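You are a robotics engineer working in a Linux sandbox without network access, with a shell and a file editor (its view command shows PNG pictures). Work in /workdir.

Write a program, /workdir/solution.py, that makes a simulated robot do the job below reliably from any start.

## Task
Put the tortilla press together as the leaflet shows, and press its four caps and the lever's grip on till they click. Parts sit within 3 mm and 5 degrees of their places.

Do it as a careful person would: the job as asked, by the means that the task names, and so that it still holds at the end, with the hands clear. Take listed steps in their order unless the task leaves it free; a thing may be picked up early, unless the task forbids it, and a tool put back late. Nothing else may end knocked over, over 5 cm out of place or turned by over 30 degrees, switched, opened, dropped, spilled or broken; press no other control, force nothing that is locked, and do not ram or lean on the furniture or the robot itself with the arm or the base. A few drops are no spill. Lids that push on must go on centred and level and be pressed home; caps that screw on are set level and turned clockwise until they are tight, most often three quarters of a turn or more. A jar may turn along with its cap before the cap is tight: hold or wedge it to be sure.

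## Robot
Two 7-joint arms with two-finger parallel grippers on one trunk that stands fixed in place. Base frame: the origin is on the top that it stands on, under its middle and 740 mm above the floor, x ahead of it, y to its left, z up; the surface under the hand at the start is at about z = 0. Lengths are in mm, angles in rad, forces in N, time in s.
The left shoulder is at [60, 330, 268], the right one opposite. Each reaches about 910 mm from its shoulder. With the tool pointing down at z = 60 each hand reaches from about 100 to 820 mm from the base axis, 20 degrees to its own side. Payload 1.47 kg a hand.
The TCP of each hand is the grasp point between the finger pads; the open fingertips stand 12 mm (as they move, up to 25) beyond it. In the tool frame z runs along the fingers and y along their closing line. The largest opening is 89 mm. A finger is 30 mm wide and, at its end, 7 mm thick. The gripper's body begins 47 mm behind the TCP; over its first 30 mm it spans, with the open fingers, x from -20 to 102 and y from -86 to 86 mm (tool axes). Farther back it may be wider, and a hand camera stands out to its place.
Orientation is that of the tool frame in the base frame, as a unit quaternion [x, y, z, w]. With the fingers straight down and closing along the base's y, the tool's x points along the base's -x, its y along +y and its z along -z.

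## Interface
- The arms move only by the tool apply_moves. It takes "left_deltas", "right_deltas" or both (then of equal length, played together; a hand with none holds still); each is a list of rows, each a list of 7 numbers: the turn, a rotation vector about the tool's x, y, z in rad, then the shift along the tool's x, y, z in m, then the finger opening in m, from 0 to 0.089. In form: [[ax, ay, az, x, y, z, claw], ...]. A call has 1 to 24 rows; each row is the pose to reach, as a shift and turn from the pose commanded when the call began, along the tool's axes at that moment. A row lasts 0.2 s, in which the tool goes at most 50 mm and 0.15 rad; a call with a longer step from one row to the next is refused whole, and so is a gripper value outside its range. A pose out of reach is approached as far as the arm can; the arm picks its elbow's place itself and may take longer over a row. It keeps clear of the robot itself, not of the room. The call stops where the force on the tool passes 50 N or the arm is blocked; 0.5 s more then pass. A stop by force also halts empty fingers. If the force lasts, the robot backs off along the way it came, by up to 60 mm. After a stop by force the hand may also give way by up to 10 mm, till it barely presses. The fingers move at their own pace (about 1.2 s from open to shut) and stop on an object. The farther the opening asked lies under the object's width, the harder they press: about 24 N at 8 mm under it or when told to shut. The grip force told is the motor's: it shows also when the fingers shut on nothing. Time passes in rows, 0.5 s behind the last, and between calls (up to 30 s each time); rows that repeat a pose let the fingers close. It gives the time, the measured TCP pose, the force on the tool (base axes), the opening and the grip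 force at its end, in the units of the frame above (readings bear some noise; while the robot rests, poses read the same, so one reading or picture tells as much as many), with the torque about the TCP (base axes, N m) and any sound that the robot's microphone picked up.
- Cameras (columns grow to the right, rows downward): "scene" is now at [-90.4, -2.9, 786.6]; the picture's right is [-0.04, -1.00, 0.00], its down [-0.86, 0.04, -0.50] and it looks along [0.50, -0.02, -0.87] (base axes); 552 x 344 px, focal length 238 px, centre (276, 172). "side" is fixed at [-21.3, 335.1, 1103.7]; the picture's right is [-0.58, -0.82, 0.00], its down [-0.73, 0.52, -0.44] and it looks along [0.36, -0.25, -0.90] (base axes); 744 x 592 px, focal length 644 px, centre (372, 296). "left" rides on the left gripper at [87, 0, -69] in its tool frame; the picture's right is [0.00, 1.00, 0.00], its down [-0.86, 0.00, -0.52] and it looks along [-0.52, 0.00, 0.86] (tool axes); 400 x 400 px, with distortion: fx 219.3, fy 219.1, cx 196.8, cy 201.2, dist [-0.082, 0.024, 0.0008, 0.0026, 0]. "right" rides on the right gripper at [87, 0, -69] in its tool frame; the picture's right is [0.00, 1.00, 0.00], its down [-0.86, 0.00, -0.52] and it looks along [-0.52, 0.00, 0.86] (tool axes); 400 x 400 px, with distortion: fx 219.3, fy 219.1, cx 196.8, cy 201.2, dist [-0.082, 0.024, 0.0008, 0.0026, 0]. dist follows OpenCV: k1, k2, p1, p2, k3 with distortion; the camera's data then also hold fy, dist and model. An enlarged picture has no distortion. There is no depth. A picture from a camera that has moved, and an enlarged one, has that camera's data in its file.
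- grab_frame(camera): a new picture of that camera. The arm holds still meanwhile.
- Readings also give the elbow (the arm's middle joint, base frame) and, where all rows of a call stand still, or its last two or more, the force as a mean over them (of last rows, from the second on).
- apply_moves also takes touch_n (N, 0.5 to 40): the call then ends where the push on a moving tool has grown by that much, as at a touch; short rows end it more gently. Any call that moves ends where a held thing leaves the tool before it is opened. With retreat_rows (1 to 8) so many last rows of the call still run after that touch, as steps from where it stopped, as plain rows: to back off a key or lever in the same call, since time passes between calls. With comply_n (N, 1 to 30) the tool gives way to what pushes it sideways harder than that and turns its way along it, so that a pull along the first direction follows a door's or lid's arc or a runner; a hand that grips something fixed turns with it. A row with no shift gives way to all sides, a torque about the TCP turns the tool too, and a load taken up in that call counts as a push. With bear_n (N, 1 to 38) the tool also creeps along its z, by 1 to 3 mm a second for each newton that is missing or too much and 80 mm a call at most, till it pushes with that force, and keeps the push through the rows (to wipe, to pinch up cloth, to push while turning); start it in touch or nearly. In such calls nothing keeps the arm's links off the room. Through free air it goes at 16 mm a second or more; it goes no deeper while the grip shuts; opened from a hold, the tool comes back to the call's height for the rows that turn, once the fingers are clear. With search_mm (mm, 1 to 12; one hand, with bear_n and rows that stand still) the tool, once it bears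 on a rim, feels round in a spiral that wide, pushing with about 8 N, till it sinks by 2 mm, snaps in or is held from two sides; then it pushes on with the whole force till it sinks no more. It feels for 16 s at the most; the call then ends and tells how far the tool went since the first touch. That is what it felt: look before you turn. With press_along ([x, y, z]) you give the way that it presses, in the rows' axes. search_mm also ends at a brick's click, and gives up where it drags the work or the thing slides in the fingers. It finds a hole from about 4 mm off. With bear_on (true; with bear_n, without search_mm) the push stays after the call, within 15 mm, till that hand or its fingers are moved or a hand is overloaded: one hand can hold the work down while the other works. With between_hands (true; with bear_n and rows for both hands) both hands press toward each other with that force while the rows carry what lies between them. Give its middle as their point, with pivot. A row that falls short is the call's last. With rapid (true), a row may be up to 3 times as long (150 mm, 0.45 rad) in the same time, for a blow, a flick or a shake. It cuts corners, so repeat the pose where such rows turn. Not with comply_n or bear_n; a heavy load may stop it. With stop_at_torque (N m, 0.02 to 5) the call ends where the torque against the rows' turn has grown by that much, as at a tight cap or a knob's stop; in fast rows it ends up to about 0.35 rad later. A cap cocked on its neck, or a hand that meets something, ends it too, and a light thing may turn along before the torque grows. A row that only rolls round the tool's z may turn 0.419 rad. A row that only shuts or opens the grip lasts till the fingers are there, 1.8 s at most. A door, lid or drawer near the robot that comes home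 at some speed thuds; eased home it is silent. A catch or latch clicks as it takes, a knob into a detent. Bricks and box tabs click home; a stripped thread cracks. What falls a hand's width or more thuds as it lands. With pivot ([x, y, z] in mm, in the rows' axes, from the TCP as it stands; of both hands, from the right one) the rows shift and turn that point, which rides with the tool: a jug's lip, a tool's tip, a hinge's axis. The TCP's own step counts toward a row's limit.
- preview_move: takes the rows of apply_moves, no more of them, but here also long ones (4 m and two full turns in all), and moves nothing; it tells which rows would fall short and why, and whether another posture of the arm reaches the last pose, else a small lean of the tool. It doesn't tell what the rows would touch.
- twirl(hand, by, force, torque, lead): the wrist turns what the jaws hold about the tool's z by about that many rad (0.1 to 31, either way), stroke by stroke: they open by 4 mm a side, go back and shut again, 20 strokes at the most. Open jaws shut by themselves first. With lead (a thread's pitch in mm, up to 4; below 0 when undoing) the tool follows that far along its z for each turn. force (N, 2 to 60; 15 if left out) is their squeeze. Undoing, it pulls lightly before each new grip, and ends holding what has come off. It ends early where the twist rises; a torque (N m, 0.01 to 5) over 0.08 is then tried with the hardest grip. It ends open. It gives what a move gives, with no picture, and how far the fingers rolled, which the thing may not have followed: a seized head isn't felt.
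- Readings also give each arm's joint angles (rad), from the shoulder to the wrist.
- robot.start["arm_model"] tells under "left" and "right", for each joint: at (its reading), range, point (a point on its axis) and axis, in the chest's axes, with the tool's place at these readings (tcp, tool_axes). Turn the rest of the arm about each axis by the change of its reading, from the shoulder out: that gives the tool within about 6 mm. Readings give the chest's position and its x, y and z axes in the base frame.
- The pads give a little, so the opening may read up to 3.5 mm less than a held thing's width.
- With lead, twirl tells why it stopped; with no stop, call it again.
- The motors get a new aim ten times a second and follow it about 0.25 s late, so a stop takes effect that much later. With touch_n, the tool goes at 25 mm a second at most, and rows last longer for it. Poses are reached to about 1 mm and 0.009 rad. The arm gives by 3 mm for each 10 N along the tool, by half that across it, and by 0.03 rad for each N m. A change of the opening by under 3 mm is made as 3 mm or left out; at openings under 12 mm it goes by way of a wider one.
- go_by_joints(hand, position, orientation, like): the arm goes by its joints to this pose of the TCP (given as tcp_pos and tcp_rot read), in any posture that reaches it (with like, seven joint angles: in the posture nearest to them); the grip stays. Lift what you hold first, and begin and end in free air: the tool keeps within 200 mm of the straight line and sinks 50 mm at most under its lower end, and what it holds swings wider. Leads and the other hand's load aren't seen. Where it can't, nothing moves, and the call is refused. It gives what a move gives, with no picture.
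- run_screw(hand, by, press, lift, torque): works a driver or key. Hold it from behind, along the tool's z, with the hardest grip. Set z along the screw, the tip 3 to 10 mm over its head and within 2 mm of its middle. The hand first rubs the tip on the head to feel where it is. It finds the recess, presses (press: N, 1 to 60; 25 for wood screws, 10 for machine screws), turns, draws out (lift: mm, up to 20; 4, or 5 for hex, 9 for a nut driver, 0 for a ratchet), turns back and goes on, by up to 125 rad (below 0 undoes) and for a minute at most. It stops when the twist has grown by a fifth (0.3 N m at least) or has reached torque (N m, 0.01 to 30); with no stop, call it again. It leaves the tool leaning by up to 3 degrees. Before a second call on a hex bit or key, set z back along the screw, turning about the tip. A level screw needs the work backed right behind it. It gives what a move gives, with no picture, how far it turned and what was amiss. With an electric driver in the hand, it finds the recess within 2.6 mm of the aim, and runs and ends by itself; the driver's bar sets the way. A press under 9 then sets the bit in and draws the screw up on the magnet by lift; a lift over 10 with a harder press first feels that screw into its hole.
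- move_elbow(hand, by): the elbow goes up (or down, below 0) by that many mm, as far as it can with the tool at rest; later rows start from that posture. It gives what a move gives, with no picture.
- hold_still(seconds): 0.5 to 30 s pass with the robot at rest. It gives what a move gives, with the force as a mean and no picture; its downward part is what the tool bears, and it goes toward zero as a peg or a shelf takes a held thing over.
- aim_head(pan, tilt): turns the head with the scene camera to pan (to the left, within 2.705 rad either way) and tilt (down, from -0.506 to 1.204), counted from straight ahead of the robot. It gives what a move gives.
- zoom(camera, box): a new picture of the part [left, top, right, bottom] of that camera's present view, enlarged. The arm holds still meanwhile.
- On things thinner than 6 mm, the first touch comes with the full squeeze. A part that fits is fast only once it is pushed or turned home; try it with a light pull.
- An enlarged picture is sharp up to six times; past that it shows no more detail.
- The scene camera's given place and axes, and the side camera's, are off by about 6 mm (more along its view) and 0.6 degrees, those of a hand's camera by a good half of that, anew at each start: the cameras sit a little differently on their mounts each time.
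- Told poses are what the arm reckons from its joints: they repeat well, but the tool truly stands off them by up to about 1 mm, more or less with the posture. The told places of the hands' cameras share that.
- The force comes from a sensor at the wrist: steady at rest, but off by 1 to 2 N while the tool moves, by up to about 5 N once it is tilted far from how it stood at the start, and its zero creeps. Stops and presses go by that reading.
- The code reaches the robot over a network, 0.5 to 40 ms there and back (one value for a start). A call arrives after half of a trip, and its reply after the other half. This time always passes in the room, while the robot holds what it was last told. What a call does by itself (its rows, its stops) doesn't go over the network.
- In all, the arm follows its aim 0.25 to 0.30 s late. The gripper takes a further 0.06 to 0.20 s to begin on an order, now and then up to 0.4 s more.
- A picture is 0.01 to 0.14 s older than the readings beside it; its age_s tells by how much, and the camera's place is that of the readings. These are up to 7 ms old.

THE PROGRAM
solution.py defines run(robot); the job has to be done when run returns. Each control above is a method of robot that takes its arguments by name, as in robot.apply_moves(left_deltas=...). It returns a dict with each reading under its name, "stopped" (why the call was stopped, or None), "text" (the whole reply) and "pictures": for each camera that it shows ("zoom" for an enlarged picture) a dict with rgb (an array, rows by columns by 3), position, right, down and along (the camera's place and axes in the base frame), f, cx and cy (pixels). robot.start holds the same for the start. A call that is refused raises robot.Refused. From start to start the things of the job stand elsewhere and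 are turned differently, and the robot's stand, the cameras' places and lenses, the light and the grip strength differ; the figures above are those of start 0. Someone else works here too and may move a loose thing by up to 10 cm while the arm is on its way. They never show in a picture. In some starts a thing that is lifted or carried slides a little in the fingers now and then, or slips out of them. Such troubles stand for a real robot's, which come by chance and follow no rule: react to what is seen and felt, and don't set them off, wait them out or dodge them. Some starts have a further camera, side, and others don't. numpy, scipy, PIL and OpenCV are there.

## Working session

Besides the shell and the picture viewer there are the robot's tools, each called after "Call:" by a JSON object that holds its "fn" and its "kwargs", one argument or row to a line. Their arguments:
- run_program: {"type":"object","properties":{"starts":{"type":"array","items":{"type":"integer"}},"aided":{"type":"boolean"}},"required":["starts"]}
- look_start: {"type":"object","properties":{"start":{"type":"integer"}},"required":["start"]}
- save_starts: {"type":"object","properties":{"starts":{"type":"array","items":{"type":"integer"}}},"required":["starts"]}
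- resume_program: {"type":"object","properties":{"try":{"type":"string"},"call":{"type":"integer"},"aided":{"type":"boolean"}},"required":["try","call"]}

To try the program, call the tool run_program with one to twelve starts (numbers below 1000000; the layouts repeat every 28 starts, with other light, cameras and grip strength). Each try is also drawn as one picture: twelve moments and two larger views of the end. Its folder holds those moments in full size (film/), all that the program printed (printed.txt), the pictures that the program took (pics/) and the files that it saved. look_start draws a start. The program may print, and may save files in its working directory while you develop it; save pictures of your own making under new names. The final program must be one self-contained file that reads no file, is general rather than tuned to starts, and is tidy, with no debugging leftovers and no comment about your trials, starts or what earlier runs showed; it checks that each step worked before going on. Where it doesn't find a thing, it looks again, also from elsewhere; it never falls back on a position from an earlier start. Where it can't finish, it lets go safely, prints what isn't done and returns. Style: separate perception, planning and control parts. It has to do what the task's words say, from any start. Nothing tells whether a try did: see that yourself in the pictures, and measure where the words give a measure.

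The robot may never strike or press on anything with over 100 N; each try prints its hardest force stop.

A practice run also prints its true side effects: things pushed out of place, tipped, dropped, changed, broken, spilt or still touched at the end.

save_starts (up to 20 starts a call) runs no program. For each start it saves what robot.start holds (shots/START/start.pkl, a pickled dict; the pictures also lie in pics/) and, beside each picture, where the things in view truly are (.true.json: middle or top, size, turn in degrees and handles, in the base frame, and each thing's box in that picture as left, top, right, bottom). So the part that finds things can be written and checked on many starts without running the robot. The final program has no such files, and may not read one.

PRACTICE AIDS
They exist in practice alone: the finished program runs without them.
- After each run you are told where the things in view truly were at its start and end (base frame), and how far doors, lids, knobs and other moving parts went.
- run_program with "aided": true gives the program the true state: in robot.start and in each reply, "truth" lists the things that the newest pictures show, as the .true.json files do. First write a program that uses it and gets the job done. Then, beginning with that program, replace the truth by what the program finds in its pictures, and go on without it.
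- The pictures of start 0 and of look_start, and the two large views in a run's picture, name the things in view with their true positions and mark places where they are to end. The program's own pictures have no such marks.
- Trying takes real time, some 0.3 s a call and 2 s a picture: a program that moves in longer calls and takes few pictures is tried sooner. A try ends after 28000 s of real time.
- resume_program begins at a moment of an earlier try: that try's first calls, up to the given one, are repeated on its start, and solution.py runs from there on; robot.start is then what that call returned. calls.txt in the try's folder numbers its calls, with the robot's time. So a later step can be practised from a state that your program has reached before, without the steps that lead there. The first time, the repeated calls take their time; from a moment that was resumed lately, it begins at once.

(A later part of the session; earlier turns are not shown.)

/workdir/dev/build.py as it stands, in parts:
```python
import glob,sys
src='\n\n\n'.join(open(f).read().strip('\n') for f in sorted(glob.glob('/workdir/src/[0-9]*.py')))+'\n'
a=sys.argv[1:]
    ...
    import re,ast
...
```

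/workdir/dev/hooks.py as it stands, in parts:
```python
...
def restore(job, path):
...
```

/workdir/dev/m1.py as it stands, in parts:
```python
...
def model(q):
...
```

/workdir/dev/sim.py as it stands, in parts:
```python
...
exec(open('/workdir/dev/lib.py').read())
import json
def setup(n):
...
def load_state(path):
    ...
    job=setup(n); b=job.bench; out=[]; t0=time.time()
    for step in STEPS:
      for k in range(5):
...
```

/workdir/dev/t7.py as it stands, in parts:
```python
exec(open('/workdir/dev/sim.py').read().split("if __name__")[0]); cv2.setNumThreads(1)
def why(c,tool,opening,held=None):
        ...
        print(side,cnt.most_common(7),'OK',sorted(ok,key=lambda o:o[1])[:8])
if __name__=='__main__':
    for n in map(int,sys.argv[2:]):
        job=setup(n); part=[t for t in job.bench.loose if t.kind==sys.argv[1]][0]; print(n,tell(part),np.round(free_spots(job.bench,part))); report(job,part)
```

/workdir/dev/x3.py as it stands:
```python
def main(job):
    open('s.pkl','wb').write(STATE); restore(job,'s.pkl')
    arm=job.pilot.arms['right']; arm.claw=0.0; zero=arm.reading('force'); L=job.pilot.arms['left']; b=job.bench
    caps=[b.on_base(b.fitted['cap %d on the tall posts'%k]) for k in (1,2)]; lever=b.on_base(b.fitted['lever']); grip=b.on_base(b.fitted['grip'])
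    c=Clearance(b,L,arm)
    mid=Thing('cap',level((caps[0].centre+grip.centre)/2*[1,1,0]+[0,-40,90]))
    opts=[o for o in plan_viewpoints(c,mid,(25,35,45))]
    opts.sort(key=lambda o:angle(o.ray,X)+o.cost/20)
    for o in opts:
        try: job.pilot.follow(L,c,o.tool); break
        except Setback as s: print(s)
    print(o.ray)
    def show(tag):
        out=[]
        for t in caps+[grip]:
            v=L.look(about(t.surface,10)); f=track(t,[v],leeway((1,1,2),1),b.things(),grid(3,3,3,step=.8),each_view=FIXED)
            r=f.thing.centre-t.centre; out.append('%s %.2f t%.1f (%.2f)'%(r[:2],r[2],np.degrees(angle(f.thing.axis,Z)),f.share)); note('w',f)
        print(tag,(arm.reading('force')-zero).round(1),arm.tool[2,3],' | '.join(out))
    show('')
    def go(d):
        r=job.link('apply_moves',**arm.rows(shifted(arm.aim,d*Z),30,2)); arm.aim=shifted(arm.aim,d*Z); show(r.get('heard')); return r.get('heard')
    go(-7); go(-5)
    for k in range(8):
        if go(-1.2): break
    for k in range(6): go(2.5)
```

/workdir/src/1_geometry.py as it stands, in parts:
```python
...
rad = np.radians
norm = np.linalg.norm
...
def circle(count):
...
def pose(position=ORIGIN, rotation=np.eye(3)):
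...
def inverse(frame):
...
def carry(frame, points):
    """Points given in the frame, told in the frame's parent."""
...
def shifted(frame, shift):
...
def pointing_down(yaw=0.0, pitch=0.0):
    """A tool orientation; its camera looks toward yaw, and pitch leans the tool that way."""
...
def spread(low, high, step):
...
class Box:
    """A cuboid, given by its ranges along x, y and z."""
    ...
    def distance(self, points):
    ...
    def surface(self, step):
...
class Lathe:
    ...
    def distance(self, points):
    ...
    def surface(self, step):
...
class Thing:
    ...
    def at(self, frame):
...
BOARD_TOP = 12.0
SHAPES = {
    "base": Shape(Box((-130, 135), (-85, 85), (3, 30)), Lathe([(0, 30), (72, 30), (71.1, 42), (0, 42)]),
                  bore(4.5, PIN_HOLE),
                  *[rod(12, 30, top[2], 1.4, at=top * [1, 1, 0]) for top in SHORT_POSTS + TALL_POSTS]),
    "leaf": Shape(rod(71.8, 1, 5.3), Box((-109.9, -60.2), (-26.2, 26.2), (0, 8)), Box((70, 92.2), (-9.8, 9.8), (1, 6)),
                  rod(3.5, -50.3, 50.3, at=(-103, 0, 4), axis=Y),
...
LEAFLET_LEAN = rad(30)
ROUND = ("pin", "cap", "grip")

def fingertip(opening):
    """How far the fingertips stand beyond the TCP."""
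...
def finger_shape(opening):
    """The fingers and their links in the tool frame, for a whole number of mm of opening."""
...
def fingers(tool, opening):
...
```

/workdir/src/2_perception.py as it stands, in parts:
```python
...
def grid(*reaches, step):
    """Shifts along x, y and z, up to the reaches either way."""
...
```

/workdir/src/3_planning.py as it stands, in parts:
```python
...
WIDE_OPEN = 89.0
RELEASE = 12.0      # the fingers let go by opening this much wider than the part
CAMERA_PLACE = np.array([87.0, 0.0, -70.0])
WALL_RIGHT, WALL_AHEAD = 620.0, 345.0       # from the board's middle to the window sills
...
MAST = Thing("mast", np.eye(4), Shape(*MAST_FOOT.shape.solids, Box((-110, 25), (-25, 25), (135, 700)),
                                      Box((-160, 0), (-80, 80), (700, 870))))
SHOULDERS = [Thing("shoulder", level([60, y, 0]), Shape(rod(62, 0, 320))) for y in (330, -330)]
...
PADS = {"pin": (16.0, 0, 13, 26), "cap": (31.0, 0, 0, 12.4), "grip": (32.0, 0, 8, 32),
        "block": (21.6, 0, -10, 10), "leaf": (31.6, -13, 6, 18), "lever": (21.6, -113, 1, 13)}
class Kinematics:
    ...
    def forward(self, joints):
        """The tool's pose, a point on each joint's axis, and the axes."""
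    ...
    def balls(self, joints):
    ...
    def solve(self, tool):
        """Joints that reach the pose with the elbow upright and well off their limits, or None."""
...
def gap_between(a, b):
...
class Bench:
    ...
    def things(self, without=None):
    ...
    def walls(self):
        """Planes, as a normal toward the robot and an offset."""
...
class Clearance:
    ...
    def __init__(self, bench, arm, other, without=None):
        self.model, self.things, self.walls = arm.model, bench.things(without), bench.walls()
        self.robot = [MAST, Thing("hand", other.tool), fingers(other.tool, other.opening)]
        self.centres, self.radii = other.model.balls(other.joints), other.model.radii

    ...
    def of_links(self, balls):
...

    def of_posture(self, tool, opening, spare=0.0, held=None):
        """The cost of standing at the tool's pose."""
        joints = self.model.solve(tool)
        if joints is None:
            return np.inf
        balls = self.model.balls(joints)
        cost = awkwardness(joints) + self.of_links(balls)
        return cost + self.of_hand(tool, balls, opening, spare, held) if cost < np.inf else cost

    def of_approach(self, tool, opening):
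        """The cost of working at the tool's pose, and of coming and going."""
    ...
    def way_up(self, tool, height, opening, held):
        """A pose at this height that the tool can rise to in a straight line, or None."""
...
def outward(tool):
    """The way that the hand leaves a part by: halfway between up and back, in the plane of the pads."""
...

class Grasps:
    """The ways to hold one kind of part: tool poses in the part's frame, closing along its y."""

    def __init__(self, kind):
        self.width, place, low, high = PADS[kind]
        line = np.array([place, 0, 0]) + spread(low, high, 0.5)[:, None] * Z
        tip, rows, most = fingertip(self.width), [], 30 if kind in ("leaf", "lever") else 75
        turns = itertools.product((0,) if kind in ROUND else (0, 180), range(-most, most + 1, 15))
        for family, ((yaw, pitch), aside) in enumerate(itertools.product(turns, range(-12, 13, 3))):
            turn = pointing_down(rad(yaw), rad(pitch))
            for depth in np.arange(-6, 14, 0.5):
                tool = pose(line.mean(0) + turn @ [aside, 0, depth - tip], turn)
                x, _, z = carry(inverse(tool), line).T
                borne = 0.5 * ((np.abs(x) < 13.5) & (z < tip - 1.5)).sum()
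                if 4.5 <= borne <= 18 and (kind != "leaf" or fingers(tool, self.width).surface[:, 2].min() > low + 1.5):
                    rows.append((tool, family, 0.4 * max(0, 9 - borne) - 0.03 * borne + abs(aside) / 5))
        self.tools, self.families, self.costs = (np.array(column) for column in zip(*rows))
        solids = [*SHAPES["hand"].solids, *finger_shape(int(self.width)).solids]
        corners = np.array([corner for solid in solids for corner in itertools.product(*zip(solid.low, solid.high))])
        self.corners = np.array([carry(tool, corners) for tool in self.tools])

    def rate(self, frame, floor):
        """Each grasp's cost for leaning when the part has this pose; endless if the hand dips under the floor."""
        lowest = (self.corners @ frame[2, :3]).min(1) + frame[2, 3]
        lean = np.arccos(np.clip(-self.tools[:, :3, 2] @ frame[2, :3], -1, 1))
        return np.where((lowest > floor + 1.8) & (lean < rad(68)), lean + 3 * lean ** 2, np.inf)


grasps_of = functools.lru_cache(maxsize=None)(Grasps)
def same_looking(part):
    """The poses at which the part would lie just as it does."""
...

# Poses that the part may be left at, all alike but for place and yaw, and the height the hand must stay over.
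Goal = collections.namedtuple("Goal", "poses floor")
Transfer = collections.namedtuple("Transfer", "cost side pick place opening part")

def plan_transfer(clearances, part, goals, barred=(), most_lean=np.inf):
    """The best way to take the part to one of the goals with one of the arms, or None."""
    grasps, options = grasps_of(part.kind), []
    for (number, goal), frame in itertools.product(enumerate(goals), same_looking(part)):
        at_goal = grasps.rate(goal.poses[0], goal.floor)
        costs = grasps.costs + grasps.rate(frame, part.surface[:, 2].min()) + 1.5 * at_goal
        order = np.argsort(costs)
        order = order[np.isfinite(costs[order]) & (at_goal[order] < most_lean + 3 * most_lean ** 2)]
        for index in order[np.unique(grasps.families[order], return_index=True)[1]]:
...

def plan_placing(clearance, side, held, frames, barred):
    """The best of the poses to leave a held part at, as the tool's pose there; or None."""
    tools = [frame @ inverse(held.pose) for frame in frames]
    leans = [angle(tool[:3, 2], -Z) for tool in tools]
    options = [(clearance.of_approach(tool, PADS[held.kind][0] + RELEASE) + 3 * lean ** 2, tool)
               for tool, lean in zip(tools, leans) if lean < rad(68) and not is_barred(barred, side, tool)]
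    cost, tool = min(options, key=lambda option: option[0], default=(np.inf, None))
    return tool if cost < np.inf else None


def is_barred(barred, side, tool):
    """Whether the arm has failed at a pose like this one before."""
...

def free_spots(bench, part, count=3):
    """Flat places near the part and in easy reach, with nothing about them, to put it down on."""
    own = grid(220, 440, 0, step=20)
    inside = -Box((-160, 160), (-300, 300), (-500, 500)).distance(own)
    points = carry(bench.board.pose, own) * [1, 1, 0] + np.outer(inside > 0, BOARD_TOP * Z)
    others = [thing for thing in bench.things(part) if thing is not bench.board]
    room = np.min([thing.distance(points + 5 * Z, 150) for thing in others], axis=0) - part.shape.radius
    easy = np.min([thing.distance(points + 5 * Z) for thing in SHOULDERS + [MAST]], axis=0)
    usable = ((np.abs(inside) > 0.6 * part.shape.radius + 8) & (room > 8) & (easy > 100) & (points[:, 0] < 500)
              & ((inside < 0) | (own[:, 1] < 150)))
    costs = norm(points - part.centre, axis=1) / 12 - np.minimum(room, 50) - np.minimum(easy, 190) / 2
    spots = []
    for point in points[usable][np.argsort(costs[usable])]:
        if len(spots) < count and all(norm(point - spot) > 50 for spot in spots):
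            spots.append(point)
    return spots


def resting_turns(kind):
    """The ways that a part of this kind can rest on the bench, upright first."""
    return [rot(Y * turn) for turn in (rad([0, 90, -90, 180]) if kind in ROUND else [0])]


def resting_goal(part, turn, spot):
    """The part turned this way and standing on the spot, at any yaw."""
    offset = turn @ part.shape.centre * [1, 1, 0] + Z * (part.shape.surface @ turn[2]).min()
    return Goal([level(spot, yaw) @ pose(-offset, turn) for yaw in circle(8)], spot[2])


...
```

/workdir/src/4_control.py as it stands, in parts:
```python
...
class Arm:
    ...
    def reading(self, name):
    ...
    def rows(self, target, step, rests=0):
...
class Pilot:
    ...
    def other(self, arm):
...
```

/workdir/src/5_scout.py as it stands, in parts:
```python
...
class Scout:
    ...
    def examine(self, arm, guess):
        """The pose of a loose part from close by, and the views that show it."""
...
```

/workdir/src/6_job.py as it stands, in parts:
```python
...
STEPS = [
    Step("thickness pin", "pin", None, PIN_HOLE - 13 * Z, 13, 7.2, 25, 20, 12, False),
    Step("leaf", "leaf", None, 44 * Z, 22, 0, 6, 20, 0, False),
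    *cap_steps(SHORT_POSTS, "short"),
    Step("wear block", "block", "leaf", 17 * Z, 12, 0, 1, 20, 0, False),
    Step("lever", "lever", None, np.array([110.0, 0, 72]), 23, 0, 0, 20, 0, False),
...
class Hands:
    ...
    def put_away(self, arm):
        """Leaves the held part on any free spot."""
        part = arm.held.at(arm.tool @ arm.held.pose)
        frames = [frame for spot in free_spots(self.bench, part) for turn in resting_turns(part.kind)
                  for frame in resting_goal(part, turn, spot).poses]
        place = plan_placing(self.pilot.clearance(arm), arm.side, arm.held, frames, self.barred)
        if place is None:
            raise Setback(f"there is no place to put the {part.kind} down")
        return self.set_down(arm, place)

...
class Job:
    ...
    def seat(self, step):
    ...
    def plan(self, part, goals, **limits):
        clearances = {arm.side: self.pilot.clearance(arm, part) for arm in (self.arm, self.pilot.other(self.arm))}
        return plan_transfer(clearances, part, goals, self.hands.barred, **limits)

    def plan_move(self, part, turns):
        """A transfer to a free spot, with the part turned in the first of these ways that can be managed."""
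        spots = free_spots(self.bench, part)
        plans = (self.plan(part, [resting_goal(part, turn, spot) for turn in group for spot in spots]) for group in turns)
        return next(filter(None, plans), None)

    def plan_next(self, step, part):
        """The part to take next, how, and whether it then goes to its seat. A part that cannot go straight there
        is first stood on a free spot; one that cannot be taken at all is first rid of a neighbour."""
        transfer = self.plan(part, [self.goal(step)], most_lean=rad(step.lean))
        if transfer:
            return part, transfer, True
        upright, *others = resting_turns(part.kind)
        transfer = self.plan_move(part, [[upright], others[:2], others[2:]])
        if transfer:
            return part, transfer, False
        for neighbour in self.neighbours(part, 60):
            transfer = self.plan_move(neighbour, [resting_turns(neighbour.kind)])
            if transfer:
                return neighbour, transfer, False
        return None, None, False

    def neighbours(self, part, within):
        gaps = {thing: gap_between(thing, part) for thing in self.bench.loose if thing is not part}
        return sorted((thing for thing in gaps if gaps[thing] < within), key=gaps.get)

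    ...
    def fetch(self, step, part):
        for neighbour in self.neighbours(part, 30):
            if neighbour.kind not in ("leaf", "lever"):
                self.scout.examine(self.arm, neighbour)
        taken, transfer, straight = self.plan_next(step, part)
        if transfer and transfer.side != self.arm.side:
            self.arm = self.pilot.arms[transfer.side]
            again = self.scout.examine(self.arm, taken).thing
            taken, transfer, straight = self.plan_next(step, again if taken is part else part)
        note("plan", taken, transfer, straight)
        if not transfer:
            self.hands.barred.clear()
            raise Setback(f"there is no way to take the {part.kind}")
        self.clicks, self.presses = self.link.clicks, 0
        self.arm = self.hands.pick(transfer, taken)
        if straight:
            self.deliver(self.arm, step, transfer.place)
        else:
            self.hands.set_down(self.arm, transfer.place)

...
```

```bash
cd /workdir; python - <<'E'
s=open('dev/x3.py').read()
s=s.replace("""    go(-7); go(-5)
    for k in range(8):
        if go(-1.2): break
    for k in range(6): go(2.5)""","""    go(-7); go(-5)
    for k in range(12):
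        go(-2)
        if arm.reading('force')[2]>38: break
    for k in range(8): go(4)
    go(10)""").replace("print(s)","pass")
open('dev/x3.py','w').write(s)
E
python dev/build.py dev/state_lit.py dev/x3.py
```

```text
1952 lines
```

Call:
{"fn": "resume_program", "kwargs": {
  "try": "014_start8",
  "call": 521,
  "aided": true
}}

```text
start 8: the program ran to its end; ended at 843 s after 168 calls; force stops 0; side effects: none; picture: runs/017_start8/film.png
truly, at the start (base frame, mm): press base middle [372.0, 29.0, 61.0], turned -90.0 degrees; thickness pin middle [172.0, -75.0, 14.0], turned -132.0 degrees; press leaf middle [383.0, 268.0, 31.0], turned 0.0 degrees; wear block middle [398.0, -326.0, 11.0], turned 100.0 degrees; press lever middle [369.0, -170.0, 36.0], turned 0.0 degrees; post cap middle [208.0, 203.0, 19.0], turned 135.0 degrees; post cap middle [253.0, 120.0, 19.0], turned 17.0 degrees; post cap middle [182.0, 52.0, 14.0], turned 143.0 degrees; post cap middle [176.0, -199.0, 13.0], turned 150.0 degrees; lever grip middle [510.0, -295.0, 18.0], turned 57.0 degrees; press board middle [352.0, 42.0, 14.0], turned -90.0 degrees; leaflet middle [633.0, 335.0, 133.0], turned -89.0 degrees
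truly, at the end (base frame, mm): press base middle [372.0, 30.0, 61.0], turned -90.0 degrees; press leaf middle [372.0, 41.0, 65.0], turned -90.0 degrees; wear block middle [373.0, 31.0, 74.0], turned -90.0 degrees; press lever middle [374.0, 50.0, 104.0], turned -90.0 degrees; post cap middle [332.0, 135.0, 76.0], turned 23.0 degrees; post cap middle [412.0, 135.0, 76.0], turned -73.0 degrees; post cap middle [469.0, -33.0, 28.0], turned 118.0 degrees; post cap middle [299.0, -72.0, 49.0], turned 92.0 degrees; lever grip middle [374.0, 163.0, 102.0], turned -79.0 degrees; press board middle [352.0, 42.0, 14.0], turned -90.0 degrees; leaflet middle [633.0, 335.0, 133.0], turned -89.0 degrees
.2 (0.97) | [-0.4  0.2] 1.23 t0.2 (0.95) | [0.6 0.9] 0.67 t0.2 (0.56)
None [-1.2 -4.8 17.3] 158.5 [-0.4  0.4] 1.12 t0.2 (0.97) | [-0.5  0.2] 1.20 t0.2 (0.95) | [0.8 1.2] 0.64 t0.3 (0.55)
snap, pop [-1.4 -5.8 19.4] 157.6 [-0.4  0.5] 1.11 t0.2 (0.98) | [-0.5  0.2] 1.03 t0.5 (0.95) | [0.8 0.9] -0.34 t0.3 (0.50)
pop [ 0.   0.9 -0.3] 141.8 [ 0. -0.] -0.02 t0.3 (0.11) | [-0.1  0.2] 0.33 t0.3 (0.13) | [-0.4 -0.6] 0.19 t0.3 (0.03)
None [ 0.1  0.7 -0.6] 139.3 [ 0. -0.] -0.02 t0.3 (0.09) | [0.3 0. ] -1.56 t0.2 (0.18) | [-0.8 -1.1] 0.49 t0.4 (0.20)
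None [0.1 0.7 0.8] 137.9 [ 0.  -0.1] -0.02 t0.3 (0.09) | [ 0.1 -0.2] -0.15 t0.3 (0.16) | [-0.8 -1.3] 0.10 t0.4 (0.24)
None [-0.1  0.4  3.2] 137.9 [ 0. -0.] -0.03 t0.3 (0.09) | [0.  0.1] -0.38 t0.2 (0.16) | [-0.4 -0.7] 0.16 t0.4 (0.23)
None [-0.3  0.8  4.6] 137.5 [ 0. -0.] -0.06 t0.3 (0.09) | [-0.3  0.4] 0.67 t0.3 (0.22) | [-0.1 -0.3] -0.07 t0.3 (0.19)
None [0.  1.1 6.7] 137.4 [ 0. -0.] -0.08 t0.3 (0.08) | [ 0.2 -0.1] -1.00 t0.2 (0.14) | [ 0.  -0.1] -0.12 t0.3 (0.19)
None [-0.4  0.8  9.5] 137.1 [ 0. -0.] -0.03 t0.3 (0.09) | [ 0.1 -0.1] -0.46 t0.3 (0.10) | [0.6 0.8] -0.15 t0.2 (0.19)
None [-0.4  1.4 11.5] 137.0 [ 0. -0.] -0.04 t0.3 (0.08) | [ 0. -0.] -0.02 t0.3 (0.10) | [0.1 0.1] -0.06 t0.3 (0.06)
None [-0.7  1.3 12.6] 136.6 [ 0.1 -0. ] -0.22 t0.3 (0.10) | [0.3 0.1] -1.54 t0.2 (0.09) | [0.  0.1] 0.39 t0.3 (0.05)
None [-0.3  1.7 15. ] 136.1 [ 0.1 -0. ] -0.16 t0.3 (0.10) | [-0.   0.1] 0.06 t0.3 (0.11) | [-0. -0.] 0.03 t0.3 (0.03)
None [0.5 4.7 9.2] 136.3 [ 0. -0.] -0.04 t0.3 (0.08) | [0.1 0. ] -0.43 t0.3 (0.12) | [-0.   0.1] 0.73 t0.3 (0.05)
None [0.6 3.9 5.8] 136.5 [ 0.  -0.1] 0.03 t0.3 (0.08) | [ 0. -0.] -0.20 t0.3 (0.10) | [0.  0.1] 0.30 t0.3 (0.06)
None [0.4 1.9 1.6] 136.8 [ 0. -0.] 0.04 t0.3 (0.08) | [0. 0.] -0.16 t0.3 (0.10) | [-0.4 -0.5] 0.89 t0.4 (0.27)
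None [ 0.2  0.9 -0.7] 139.4 [ 0. -0.] 0.06 t0.3 (0.08) | [-0. -0.] 0.09 t0.3 (0.06) | [-0.8 -1.2] 0.08 t0.4 (0.17)
None [ 0.   0.9 -0.7] 143.0 [ 0. -0.] 0.01 t0.3 (0.08) | [0.3 0. ] -1.38 t0.2 (0.11) | [0.3 0.5] 0.03 t0.3 (0.01)
None [ 0.2  0.2 -1.7] 147.3 [0.  0.1] -0.20 t0.3 (0.07) | [0. 0.] -0.12 t0.3 (0.10) | [0.2 0.3] -0.10 t0.3 (0.10)
None [ 0.   0.  -1.8] 151.3 [ 0. -0.] -0.08 t0.3 (0.07) | [0. 0.] -0.17 t0.3 (0.11) | [0.2 0.2] -0.11 t0.3 (0.07)
None [-0.2  0.1 -1.8] 154.9 [0. 0.] -0.11 t0.3 (0.07) | [0. 0.] -0.17 t0.3 (0.10) | [0. 0.] 0.03 t0.3 (0.03)
None [-0.2  0.1 -1.4] 164.8 [0.  0.1] -0.11 t0.3 (0.08) | [0. 0.] -0.17 t0.3 (0.10) | [0. 0.] -0.19 t0.3 (0.07)
```

```bash
cd /workdir
awk '/^---/{n=$2} /thickness|press board/{printf "%s %s\n", n, $0}' dev/tab.txt | cut -c1-110 | paste - - | sed 's/  */ /g' | cut -c1-190
```

```text
0 thickness pin [188.0, -326.0, 14.0] [16.0, 16.0, 27.0] -86.0 0 [0.0, 27.0] 	0 press board [352.0, -8.0, 14.0] [600.0, 320.0, 28.0] -90.0 0 [0.0, 28.0] 
1 thickness pin [161.0, 25.0, 14.0] [16.0, 16.0, 27.0] 64.0 0 [0.0, 27.0] 	1 press board [352.0, 92.0, 14.0] [600.0, 320.0, 28.0] -90.0 0 [0.0, 28.0] 
2 thickness pin [82.0, -83.0, 8.0] [16.0, 16.0, 27.0] -70.0 90 [-2.0, 17.0] 	2 press board [302.0, 42.0, 14.0] [600.0, 320.0, 28.0] -90.0 0 [0.0, 28.0] 
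3 thickness pin [156.0, -212.0, 14.0] [16.0, 16.0, 27.0] -73.0 0 [0.0, 27.0] 	3 press board [349.0, 100.0, 14.0] [600.0, 320.0, 28.0] -90.0 0 [0.0, 28.0] 
4 thickness pin [157.0, -296.0, 14.0] [16.0, 16.0, 27.0] -161.0 0 [0.0, 27.0] 	4 press board [352.0, -108.0, 14.0] [600.0, 320.0, 28.0] -90.0 0 [0.0, 28.0] 
5 thickness pin [157.0, -212.0, 14.0] [16.0, 16.0, 27.0] -71.0 0 [0.0, 27.0] 	5 press board [352.0, -108.0, 14.0] [600.0, 320.0, 28.0] -90.0 0 [0.0, 28.0] 
6 thickness pin [180.0, -314.0, 15.0] [16.0, 16.0, 27.0] 168.0 155 [-1.0, 31.0] 	6 press board [352.0, -58.0, 14.0] [600.0, 320.0, 28.0] -90.0 0 [0.0, 28.0] 
7 thickness pin [147.0, -57.0, 14.0] [16.0, 16.0, 27.0] 123.0 0 [0.0, 27.0] 	7 press board [352.0, -8.0, 14.0] [600.0, 320.0, 28.0] -90.0 0 [0.0, 28.0] 
8 thickness pin [172.0, -75.0, 14.0] [16.0, 16.0, 27.0] -132.0 0 [0.0, 27.0] 	8 press board [352.0, 42.0, 14.0] [600.0, 320.0, 28.0] -90.0 0 [0.0, 28.0] 
9 thickness pin [257.0, -348.0, 14.0] [16.0, 16.0, 27.0] -36.0 0 [0.0, 27.0] 	9 press board [345.0, -41.0, 14.0] [600.0, 320.0, 28.0] -90.0 0 [0.0, 28.0] 
10 thickness pin [162.0, -188.0, 14.0] [16.0, 16.0, 27.0] -123.0 0 [0.0, 27.0] 	10 press board [352.0, 92.0, 14.0] [600.0, 320.0, 28.0] -90.0 0 [0.0, 28.0] 
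11 thickness pin [175.0, -208.0, 26.0] [16.0, 16.0, 27.0] 76.0 0 [12.0, 39.0] 	11 press board [293.0, -77.0, 14.0] [600.0, 320.0, 28.0] -89.0 0 [0.0, 28.0] 
12 thickness pin [204.0, -220.0, 8.0] [16.0, 16.0, 27.0] -40.0 90 [-2.0, 17.0] 	12 press board [352.0, 92.0, 14.0] [600.0, 320.0, 28.0] -90.0 0 [0.0, 28.0] 
13 thickness pin [249.0, -291.0, 14.0] [16.0, 16.0, 27.0] -113.0 0 [0.0, 27.0] 	13 press board [352.0, 42.0, 14.0] [600.0, 320.0, 28.0] -90.0 0 [0.0, 28.0] 
14 thickness pin [298.0, -227.0, 14.0] [16.0, 16.0, 27.0] -78.0 0 [0.0, 27.0] 	14 press board [352.0, 92.0, 14.0] [600.0, 320.0, 28.0] -90.0 0 [0.0, 28.0] 
15 thickness pin [216.0, -176.0, 26.0] [16.0, 16.0, 27.0] -122.0 0 [12.0, 39.0] 	15 press board [352.0, 42.0, 14.0] [600.0, 320.0, 28.0] -90.0 0 [0.0, 28.0] 
16 thickness pin [145.0, -226.0, 14.0] [16.0, 16.0, 27.0] 135.0 0 [0.0, 27.0] 	16 press board [349.0, -5.0, 14.0] [600.0, 320.0, 28.0] -89.0 0 [0.0, 28.0] 
17 thickness pin [96.0, -39.0, 14.0] [16.0, 16.0, 27.0] -129.0 180 [0.0, 27.0] 	17 press board [301.0, 101.0, 14.0] [600.0, 320.0, 28.0] -90.0 0 [0.0, 28.0] 
18 thickness pin [175.0, -302.0, 14.0] [16.0, 16.0, 27.0] 105.0 0 [0.0, 27.0] 	18 press board [352.0, -58.0, 14.0] [600.0, 320.0, 28.0] -90.0 0 [0.0, 28.0] 
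19 thickness pin [214.0, -352.0, 14.0] [16.0, 16.0, 27.0] 25.0 0 [0.0, 27.0] 	19 press board [352.0, -8.0, 14.0] [600.0, 320.0, 28.0] -90.0 0 [0.0, 28.0] 
20 thickness pin [215.0, 50.0, 26.0] [16.0, 16.0, 27.0] 75.0 0 [12.0, 39.0] 	20 press board [352.0, 92.0, 14.0] [600.0, 320.0, 28.0] -90.0 0 [0.0, 28.0] 
21 thickness pin [144.0, -253.0, 14.0] [16.0, 16.0, 27.0] 70.0 0 [0.0, 27.0] 	21 press board [348.0, 13.0, 14.0] [600.0, 320.0, 28.0] -90.0 0 [0.0, 28.0] 
22 thickness pin [113.0, -140.0, 14.0] [16.0, 16.0, 27.0] -89.0 0 [0.0, 27.0] 	22 press board [302.0, 92.0, 14.0] [600.0, 320.0, 28.0] -90.0 0 [0.0, 28.0] 
23 thickness pin [135.0, -155.0, 14.0] [16.0, 16.0, 27.0] 88.0 0 [0.0, 27.0] 	23 press board [352.0, 42.0, 14.0] [600.0, 320.0, 28.0] -90.0 0 [0.0, 28.0] 
24 thickness pin [211.0, -224.0, 26.0] [16.0, 16.0, 27.0] 98.0 0 [12.0, 39.0] 	24 press board [352.0, -8.0, 14.0] [600.0, 320.0, 28.0] -90.0 0 [0.0, 28.0] 
25 thickness pin [283.0, -366.0, 14.0] [16.0, 16.0, 27.0] 45.0 0 [0.0, 27.0] 	25 press board [352.0, -8.0, 14.0] [600.0, 320.0, 28.0] -90.0 0 [0.0, 28.0] 
26 thickness pin [178.0, -173.0, 14.0] [16.0, 16.0, 27.0] 75.0 0 [0.0, 27.0] 	26 press board [352.0, -8.0, 14.0] [600.0, 320.0, 28.0] -90.0 0 [0.0, 28.0] 
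27 thickness pin [159.0, -74.0, 14.0] [16.0, 16.0, 27.0] -80.0 0 [0.0, 27.0] 	27 press board [352.0, -8.0, 14.0] [600.0, 320.0, 28.0] -90.0 0 [0.0, 28.0] 
```

```bash
cd /workdir; cp -r src src_ctx3; python - <<'E'
s=open('src/3_planning.py').read()

s=s.replace('''    def of_posture(self, tool, opening, spare=0.0, held=None):
        """The cost of standing at the tool's pose."""
''','''    def in_reach(self, tool):
        joints = self.model.solve(tool)
        return joints is not None and self.of_links(self.model.balls(joints)) < np.inf

    def of_posture(self, tool, opening, spare=0.0, held=None):
        """The cost of standing at the tool's pose."""
''')

a=s.index('class Grasps:'); b=s.index('    def rate(self, frame, floor)')
s=s[:a]+'''class Grasps:
    """The ways to hold one kind of part: tool poses in the part's frame, closing along its y.
    Those of one turn are parallel; those of one family differ only in depth."""

    def __init__(self, kind):
        self.width, place, low, high = PADS[kind]
        line, tip = np.array([place, 0, 0]) + spread(low, high, 0.5)[:, None] * Z, fingertip(self.width)
        most = 75 if kind == "block" else 30
        turns = [(0, pitch) for pitch in circle(24)] if kind in ROUND else itertools.product(
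            circle(2), rad(range(-most, most + 1, 15)))
        self.middles, rows = [pose(line.mean(0), pointing_down(*turn)) @ pose(-tip * Z) for turn in turns], []
        for family, (turn, aside) in enumerate(itertools.product(range(len(self.middles)), range(-12, 13, 3))):
            for depth in np.arange(-6, 14, 0.5):
                tool = self.middles[turn] @ pose([aside, 0, depth])
                x, _, z = carry(inverse(tool), line).T
                borne = 0.5 * ((np.abs(x) < 13.5) & (z < tip - 1.5)).sum()
                if 4.5 <= borne <= 18 and (kind != "leaf" or fingers(tool, self.width).surface[:, 2].min() > low + 1.5):
                    rows.append((tool, turn, family, 0.4 * max(0, 9 - borne) - 0.03 * borne + abs(aside) / 5))
        self.tools, self.turns, self.families, self.costs = (np.array(column) for column in zip(*rows))
        solids = [*SHAPES["hand"].solids, *finger_shape(int(self.width)).solids]
        corners = np.array([corner for solid in solids for corner in itertools.product(*zip(solid.low, solid.high))])
        self.corners = np.array([carry(tool, corners) for tool in self.tools])

'''+s[b:]

a=s.index('def plan_transfer('); b=s.index('def plan_placing(')
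s=s[:a]+'''class Access:
    """What it costs one arm to work at a part that has one pose, grasp by grasp; worked out when asked for."""

    def __init__(self, clearance, grasps, frame, barred):
        self.clearance, self.grasps, self.frame, self.barred = clearance, grasps, frame, barred
        self.in_reach = functools.cache(lambda turn: clearance.in_reach(frame @ grasps.middles[turn]))
        self.cost = functools.cache(self.work_out)

    def tool(self, grasp):
        return self.frame @ self.grasps.tools[grasp]

    def work_out(self, grasp, spare):
        if not self.in_reach(self.grasps.turns[grasp]) or is_barred(self.barred, self.clearance.side, self.tool(grasp)):
            return np.inf
        return self.clearance.of_approach(self.tool(grasp), self.grasps.width + spare)


def plan_transfer(clearances, part, goals, barred=(), most_lean=np.inf):
    """The best way to take the part to one of the goals with one of the arms, or None."""
    grasps, options = grasps_of(part.kind), []
    for clearance in clearances:
        picks = [Access(clearance, grasps, frame, barred) for frame in same_looking(part)]
        at_picks = [grasps.costs + grasps.rate(pick.frame, part.surface[:, 2].min()) for pick in picks]
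        for goal in goals:
            places = [Access(clearance, grasps, frame, barred) for frame in goal.poses]
            at_goal = grasps.rate(goal.poses[0], goal.floor)
            at_goal[at_goal > most_lean + 3 * most_lean ** 2] = np.inf
            for pick, at_pick in zip(picks, at_picks):
                costs = at_pick + 1.5 * at_goal + goal.cost
                order = np.argsort(costs)[:np.isfinite(costs).sum()]
                options += [(costs[grasp], grasp, pick, places)
                            for grasp in order[np.unique(grasps.families[order], return_index=True)[1]]]
    best = Transfer(np.inf, *[None] * 5)
    for cost, grasp, pick, places in sorted(options, key=lambda option: option[0]):
        if cost > best.cost - 1.5:
            break
        spare, extra = min(((16, 0), (7, 1)), key=lambda way: pick.cost(grasp, way[0]) + way[1]
                           if pick.cost(grasp, 7) < np.inf else 0)
        cost += extra + pick.cost(grasp, 7 if pick.cost(grasp, 7) == np.inf else spare)
        if cost < best.cost:
            place = min(places, key=lambda access: access.cost(grasp, RELEASE))
            if cost + place.cost(grasp, RELEASE) < best.cost:
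                best = Transfer(cost + place.cost(grasp, RELEASE), pick.clearance.side, pick.tool(grasp),
                                place.tool(grasp), grasps.width + spare, part.at(pick.frame))
    return best if best.side else None


'''+s[b:]
s=s.replace('''        spare, extra = min(((16, 0), (7, 1)), key=lambda way: pick.cost(grasp, way[0]) + way[1]
                           if pick.cost(grasp, 7) < np.inf else 0)
        cost += extra + pick.cost(grasp, 7 if pick.cost(grasp, 7) == np.inf else spare)
        if cost < best.cost:
            place = min(places, key=lambda access: access.cost(grasp, RELEASE))
            if cost + place.cost(grasp, RELEASE) < best.cost:
                best = Transfer(cost + place.cost(grasp, RELEASE), pick.clearance.side, pick.tool(grasp),
                                place.tool(grasp), grasps.width + spare, part.at(pick.frame))
''','''        if cost + pick.cost(grasp, NARROW) < best.cost:
            at_pick, spare = min((pick.cost(grasp, AMPLE), AMPLE), (pick.cost(grasp, NARROW) + 1, NARROW))
            place = min(places, key=lambda access: access.cost(grasp, RELEASE))
            cost += at_pick + place.cost(grasp, RELEASE)
            if cost < best.cost:
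                best = Transfer(cost, pick.clearance.side, pick.tool(grasp), place.tool(grasp), grasps.width + spare,
                                part.at(pick.frame))
''')
s=s.replace('''RELEASE = 12.0      # the fingers let go by opening this much wider than the part
''','''AMPLE, NARROW, RELEASE = 16.0, 7.0, 12.0        # how much wider than a part the fingers open to take it and to let go
''')
s=s.replace('''        self.model, self.things, self.walls = arm.model, bench.things(without), bench.walls()
''','''        self.side, self.model, self.things, self.walls = arm.side, arm.model, bench.things(without), bench.walls()
''')
s=s.replace('''# Poses that the part may be left at, all alike but for place and yaw, and the height the hand must stay over.
Goal = collections.namedtuple("Goal", "poses floor")''','''# Poses that the part may be left at, all alike but for their yaw, and the height that the hand must stay over.
Goal = collections.namedtuple("Goal", "poses floor cost", defaults=[0.0])''')
s=s.replace('def plan_placing(clearance, side, held, frames, barred):','def plan_placing(clearance, held, frames, barred):').replace('if lean < rad(68) and not is_barred(barred, side, tool)]','if lean < rad(68) and not is_barred(barred, clearance.side, tool)]')

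a=s.index('def free_spots('); b=s.index('def resting_turns(')
s=s[:a]+'''def free_spots(bench, part, count=5):
    """Flat places in easy reach, with nothing about them, to put the part down on; the best first."""
    own = grid(220, 440, 0, step=20)
    inside = -Box((-160, 160), (-300, 300), (-500, 500)).distance(own)
    points = carry(bench.board.pose, own) * [1, 1, 0] + np.outer(inside > 0, BOARD_TOP * Z)
    others = [thing for thing in bench.things(part) if thing is not bench.board]
    room = np.min([thing.distance(points + 5 * Z, 150) for thing in others], axis=0) - part.shape.radius
    easy = np.min([thing.distance(points + 5 * Z, 300) for thing in SHOULDERS + [MAST]], axis=0)
    usable = ((np.abs(inside) > 0.6 * part.shape.radius + 8) & (room > 8) & (easy > 90) & (points[:, 0] < 500)
              & ((inside < 0) | (own[:, 1] < 150)))
    costs = (norm(points - part.centre, axis=1) / 20 + np.abs(points[:, 1]) / 12
             - np.minimum(room, 50) - np.minimum(easy, 170) / 2)
    spots = []
    for point in points[usable][np.argsort(costs[usable])]:
        if len(spots) < count and all(norm(point - spot) > 70 for spot in spots):
            spots.append(point)
    return spots


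'''+s[b:]
s=s.replace('''def resting_goal(part, turn, spot):''','''def resting_goal(part, turn, spot, cost=0.0):''').replace('''for yaw in circle(8)], spot[2])''','''for yaw in circle(8)], spot[2], cost)''')
open('src/3_planning.py','w').write(s)

s=open('src/6_job.py').read()
s=s.replace('plan_placing(self.pilot.clearance(arm), arm.side, arm.held','plan_placing(self.pilot.clearance(arm), arm.held')
s=s.replace('''        clearances = {arm.side: self.pilot.clearance(arm, part) for arm in (self.arm, self.pilot.other(self.arm))}''','''        clearances = [self.pilot.clearance(arm, part) for arm in (self.arm, self.pilot.other(self.arm))]''')
s=s.replace('''        plans = (self.plan(part, [resting_goal(part, turn, spot) for turn in group for spot in spots]) for group in turns)''','''        plans = (self.plan(part, [resting_goal(part, turn, spot, 0.4 * rank) for turn in group
                                  for rank, spot in enumerate(spots)]) for group in turns)''')
s=s.replace('''        for neighbour in self.neighbours(part, 60):''','''        for neighbour in self.neighbours(part, 50):''')
s=s.replace('''        gaps = {thing: gap_between(thing, part) for thing in self.bench.loose if thing is not part}
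''','''        """The small parts near this one, the nearest first."""
        gaps = {thing: gap_between(thing, part) for thing in self.bench.loose
                if thing is not part and thing.kind not in LARGE}
''')
s=s.replace('''            if neighbour.kind not in ("leaf", "lever"):
                self.scout.examine(self.arm, neighbour)''','''            self.scout.examine(self.arm, neighbour)''')
s=s.replace('PIN_HOLE - 13 * Z, 13, 7.2, 25, 20, 12, False','PIN_HOLE - 13 * Z, 13, 7.2, 25, 50, 12, False')
open('src/6_job.py','w').write(s)
s=open('src/1_geometry.py').read()
s=s.replace('ROUND = ("pin", "cap", "grip")','ROUND, LARGE = ("pin", "cap", "grip"), ("leaf", "lever")')
open('src/1_geometry.py','w').write(s)
s=open('src/5_scout.py').read()
s=s.replace('("leaf", "lever")','LARGE')
open('src/5_scout.py','w').write(s)
s=open('dev/sim.py').read()
s=s.replace("for step in STEPS:","for step in STEPS[:int(os.environ.get('NS',9))]:").replace("import json","import json,os")
open('dev/sim.py','w').write(s)
E
python -c "import sys; print(sys.version)"; export OMP_NUM_THREADS=1 OPENBLAS_NUM_THREADS=1; (NS=1 python dev/sim.py 0 2 3 4 6 12 16 > /tmp/a.txt 2>&1 &  NS=1 python dev/sim.py 17 18 19 21 22 23 5 > /tmp/b.txt 2>&1; wait); cat /tmp/a.txt /tmp/b.txt
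```

```text
3.13.15 (main, Aug  5 2026, 12:25:43) [GCC 15.3.0]
0 pin>l4/30/30 pin:l2/0/0 3s
2 pin:NONE[ 82. -83.] 2s
3 pin>l2/15/15 pin>l1/15/15 pin>l1/15/15 pin>l1/15/15 pin>l1/15/15 6s
4 pin>r5/30/30 pin:r2/0/0 3s
6 pin>l5/25/0 pin>l0/0/0 pin>l0/0/0 pin>l0/0/0 pin>l0/0/0 7s
12 pin:NONE[ 204. -220.] 1s
16 pin>l2/15/15 pin:l2/0/0 2s
17 pin>l8/30/30 pin>r1/0/0 pin>r1/0/0 pin>r1/0/0 pin>r1/0/0 9s
18 pin>r4/30/30 pin:r2/0/0 2s
19 pin>l2/15/15 pin:r2/0/0 3s
21 pin>r3/30/30 pin:r2/0/0 3s
22 pin>l2/15/15 pin:l2/0/0 3s
23 pin>l1/15/15 pin:l2/0/0 3s
5 pin>l1/15/15 pin:l2/0/0 2s
```

```bash
cd /workdir; export OMP_NUM_THREADS=1 OPENBLAS_NUM_THREADS=1; python dev/t7.py pin 2 12 3; sed -n '/^--- 2$/,/^--- 3/p;/^--- 3$/,/^--- 4/p;/^--- 12$/,/^--- 13/p' dev/tab.txt | cut -c1-90 | sed 's/  */ /g'
```

```text
2 pin c[ 82. -83.   8.] yaw -83.7 tilt 90.0@-70 [[ 482.    2.    0.]
 [ 482.  -78.    0.]
 [ 162.  142.   12.]
 [ 182.  -98.   12.]
 [ 322. -238.   12.]]
left [('L-mast@0', 7), ('IK@0', 6), ('L-arm@0', 1)] OK []
right [('IK@0', 10), ('h-mast@0', 2), ('L-mast@0', 2)] OK []
12 pin c[ 204. -220.    8.] yaw -41.7 tilt 90.0@-40 [[ 232.   -8.   12.]
 [ 212.   72.   12.]
 [ 492. -228.    0.]
 [ 292. -328.    0.]
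 [ 372. -328.    0.]]
left [('f-stands@0', 5), ('f-board@0', 4), ('L-arm@0', 2), ('IK@0', 2), ('L-mast@0', 1)] OK []
right [('IK@0', 11), ('f-stands@0', 3)] OK []
3 pin c[ 156. -212.   14.] yaw -73.0 tilt 0.0@0 [[ 149. -140.    0.]
 [ 209.    0.   12.]
 [ 449. -220.    0.]
 [ 209.  140.   12.]
 [ 489.    0.   12.]]
left [('L-arm@0', 36), ('L-mast@0', 28), ('IK@0', 25), ('L-mast@55', 5), ('h-lever@0', 4), ('h-board@0', 3), ('h-arms@0', 2)] OK [(15, 15, 0.8), (15, 15, 0.6), (15, 15, 0.4), (-30, 30, 0.3), (-30, 30, 0.1), (-30, 30, 0.2), (-30, 30, 0.5), (-30, 30, 1.5)]
right [('IK@0', 110), ('h-floor@0', 4), ('h-board@0', 3), ('h-lever@0', 2), ('L-mast@0', 1)] OK [(-30, 30, 3.5), (30, 30, 0.4), (30, 30, 0.3), (30, 30, 0.2), (30, 30, 0.2), (30, 30, 0.2), (30, 30, 0.4), (-30, 30, 3.0)]
```

```bash
cd /workdir; export OMP_NUM_THREADS=1 OPENBLAS_NUM_THREADS=1; grep -A12 -E '^--- 3( |$)' dev/tab.txt | cut -c1-90 | sed 's/  */ /g'; cat > dev/t8.py <<'E'
exec(open('/workdir/dev/t7.py').read().split("if __name__=='__main__':\n    for n")[0])
def report_goal(job,step,part):
    G=grasps_of(step.kind); goal=job.goal(step); cost=G.costs+G.rate(goal.poses[0],goal.floor); o=np.argsort(cost)[:np.isfinite(cost).sum()]
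    for side,arm in job.pilot.arms.items():
        c=job.pilot.clearance(arm,part); cnt=collections.Counter(); ok=[]
        for i in o[np.unique(G.turns[o],return_index=True)[1]]:
            for k,fr in enumerate(goal.poses):
                T=fr@G.tools[i]
                for d in (0,20,55,110):
                    w=why(c,shifted(T,d*outward(T)),G.width+RELEASE)
                    if w: cnt['%s@%d'%(w,d)]+=1; break
                else: ok.append((int(G.turns[i]),k,round(c.of_approach(T,G.width+RELEASE),1)))
        print(side,cnt.most_common(7),'OK',ok)
if __name__=='__main__':
  for n in map(int,sys.argv[2:]):
    job=setup(n); step=STEPS[int(sys.argv[1])]; report_goal(job,step,[t for t in job.bench.loose if t.kind==step.kind][0])
E
python dev/t8.py 0 3 8
```

```text
--- 3 ['scene', 'right', 'left', 'side'] [377.8, 267.1, 353.5] [448.4, -111.6, 284.5] [-0.
 press base [356.0, 93.0, 61.0] [265.0, 170.0, 98.0] -90.0 0 [12.0, 110.0] 
 thickness pin [156.0, -212.0, 14.0] [16.0, 16.0, 27.0] -73.0 0 [0.0, 27.0] 
 press leaf [380.0, 326.0, 31.0] [202.0, 144.0, 18.0] 0.0 0 [22.0, 40.0] 
 wear block [342.0, -283.0, 11.0] [80.0, 22.0, 22.0] -81.0 0 [0.0, 22.0] 
 press lever [365.0, -112.0, 36.0] [254.0, 82.0, 32.0] 0.0 0 [20.0, 52.0] 
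 post cap [144.0, 82.0, 7.0] [31.0, 31.0, 14.0] 54.0 0 [0.0, 14.0] 
 post cap [231.0, 214.0, 19.0] [31.0, 31.0, 14.0] -151.0 0 [12.0, 26.0] 
 post cap [248.0, 275.0, 19.0] [31.0, 31.0, 14.0] -176.0 0 [12.0, 26.0] 
 post cap [204.0, -267.0, 7.0] [31.0, 31.0, 14.0] -73.0 0 [0.0, 14.0] 
 lever grip [361.0, -195.0, 30.0] [32.0, 32.0, 36.0] 87.0 0 [12.0, 48.0] 
 press board [349.0, 100.0, 14.0] [600.0, 320.0, 28.0] -90.0 0 [0.0, 28.0] 
 leaflet [629.0, 386.0, 133.0] [420.0, 193.0, 265.0] -91.0 0 [0.0, 265.0] 
left [('f-base@0', 9), ('IK@0', 1)] OK [(0, 3, 0.5), (0, 9, 0.2)]
right [('f-base@0', 9), ('IK@0', 1)] OK [(0, 3, 0.4), (0, 9, 0.2)]
left [('f-base@0', 9), ('IK@0', 1)] OK [(0, 3, 0.3), (0, 9, 0.2)]
right [('f-base@0', 9), ('IK@0', 1)] OK [(0, 3, 0.8), (0, 9, 0.2)]
```

```bash
cd /workdir; export OMP_NUM_THREADS=1 OPENBLAS_NUM_THREADS=1; cat > /tmp/t.py <<'E'
exec(open('/workdir/dev/t7.py').read().split("if __name__=='__main__':\n    for n")[0])
job=load_state('/workdir/runs/014_start8/state0327.pkl'); step=STEPS[6]; job.arm=job.pilot.arms['left']
g=min([t for t in job.bench.loose if t.kind=='cap'],key=lambda t:norm(t.centre-job.seat(step)[:3,3]))
tr=job.plan(g,[job.goal(step)],most_lean=rad(35)); arm=job.pilot.arms[tr.side]; print(tr.side,tr.cost,tr.pick)
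c=job.pilot.clearance(arm); goal=shifted(tr.pick,55*outward(tr.pick)); print(arm.joints,arm.model.solve(goal))
for h in (0,140,165,190,220,270,340):
    s,e=(c.way_up(t,h,47,None) for t in (arm.aim,goal)); print(h,s is not None,e is not None)
    if s is None or e is None: continue
    q0=arm.joints if s is arm.aim else arm.model.solve(s); q1=arm.model.solve(e)
    print([ (why(c,arm.model.forward(q)[0],47), round(arm.model.forward(q)[0][2,3])) for q in np.linspace(q0,q1,8)])
E
python /tmp/t.py
```

```text
left 3.335783849458555 [[  0.96   0.01   0.26 175.89]
 [  0.01  -1.     0.    52.17]
 [  0.26  -0.    -0.96  36.89]
 [  0.     0.     0.     1.  ]]
[ 1.35 -0.74 -0.    3.05 -0.46  0.63 -1.96] [ 1.32 -0.37  0.    2.87 -0.45  0.63  1.7 ]
0 True True
[(None, 126), (None, 122), ('h-mast', 118), (None, 114), (None, 109), (None, 103), (None, 98), (None, 91)]
140 True True
[(None, 140), (None, 141), ('h-mast', 141), (None, 141), (None, 141), (None, 141), (None, 141), (None, 140)]
165 True True
[(None, 165), (None, 166), ('h-mast', 166), (None, 167), (None, 167), (None, 166), (None, 166), (None, 165)]
190 True True
[(None, 190), (None, 191), ('h-mast', 192), (None, 192), (None, 192), (None, 192), (None, 191), (None, 190)]
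220 True True
[(None, 220), (None, 221), ('h-mast', 222), (None, 222), (None, 222), (None, 222), (None, 221), (None, 220)]
270 True True
[(None, 270), (None, 271), ('h-mast', 272), (None, 272), (None, 272), (None, 272), (None, 271), (None, 270)]
340 True True
[(None, 340), (None, 341), ('h-mast', 342), (None, 342), (None, 342), (None, 342), (None, 341), (None, 340)]
```

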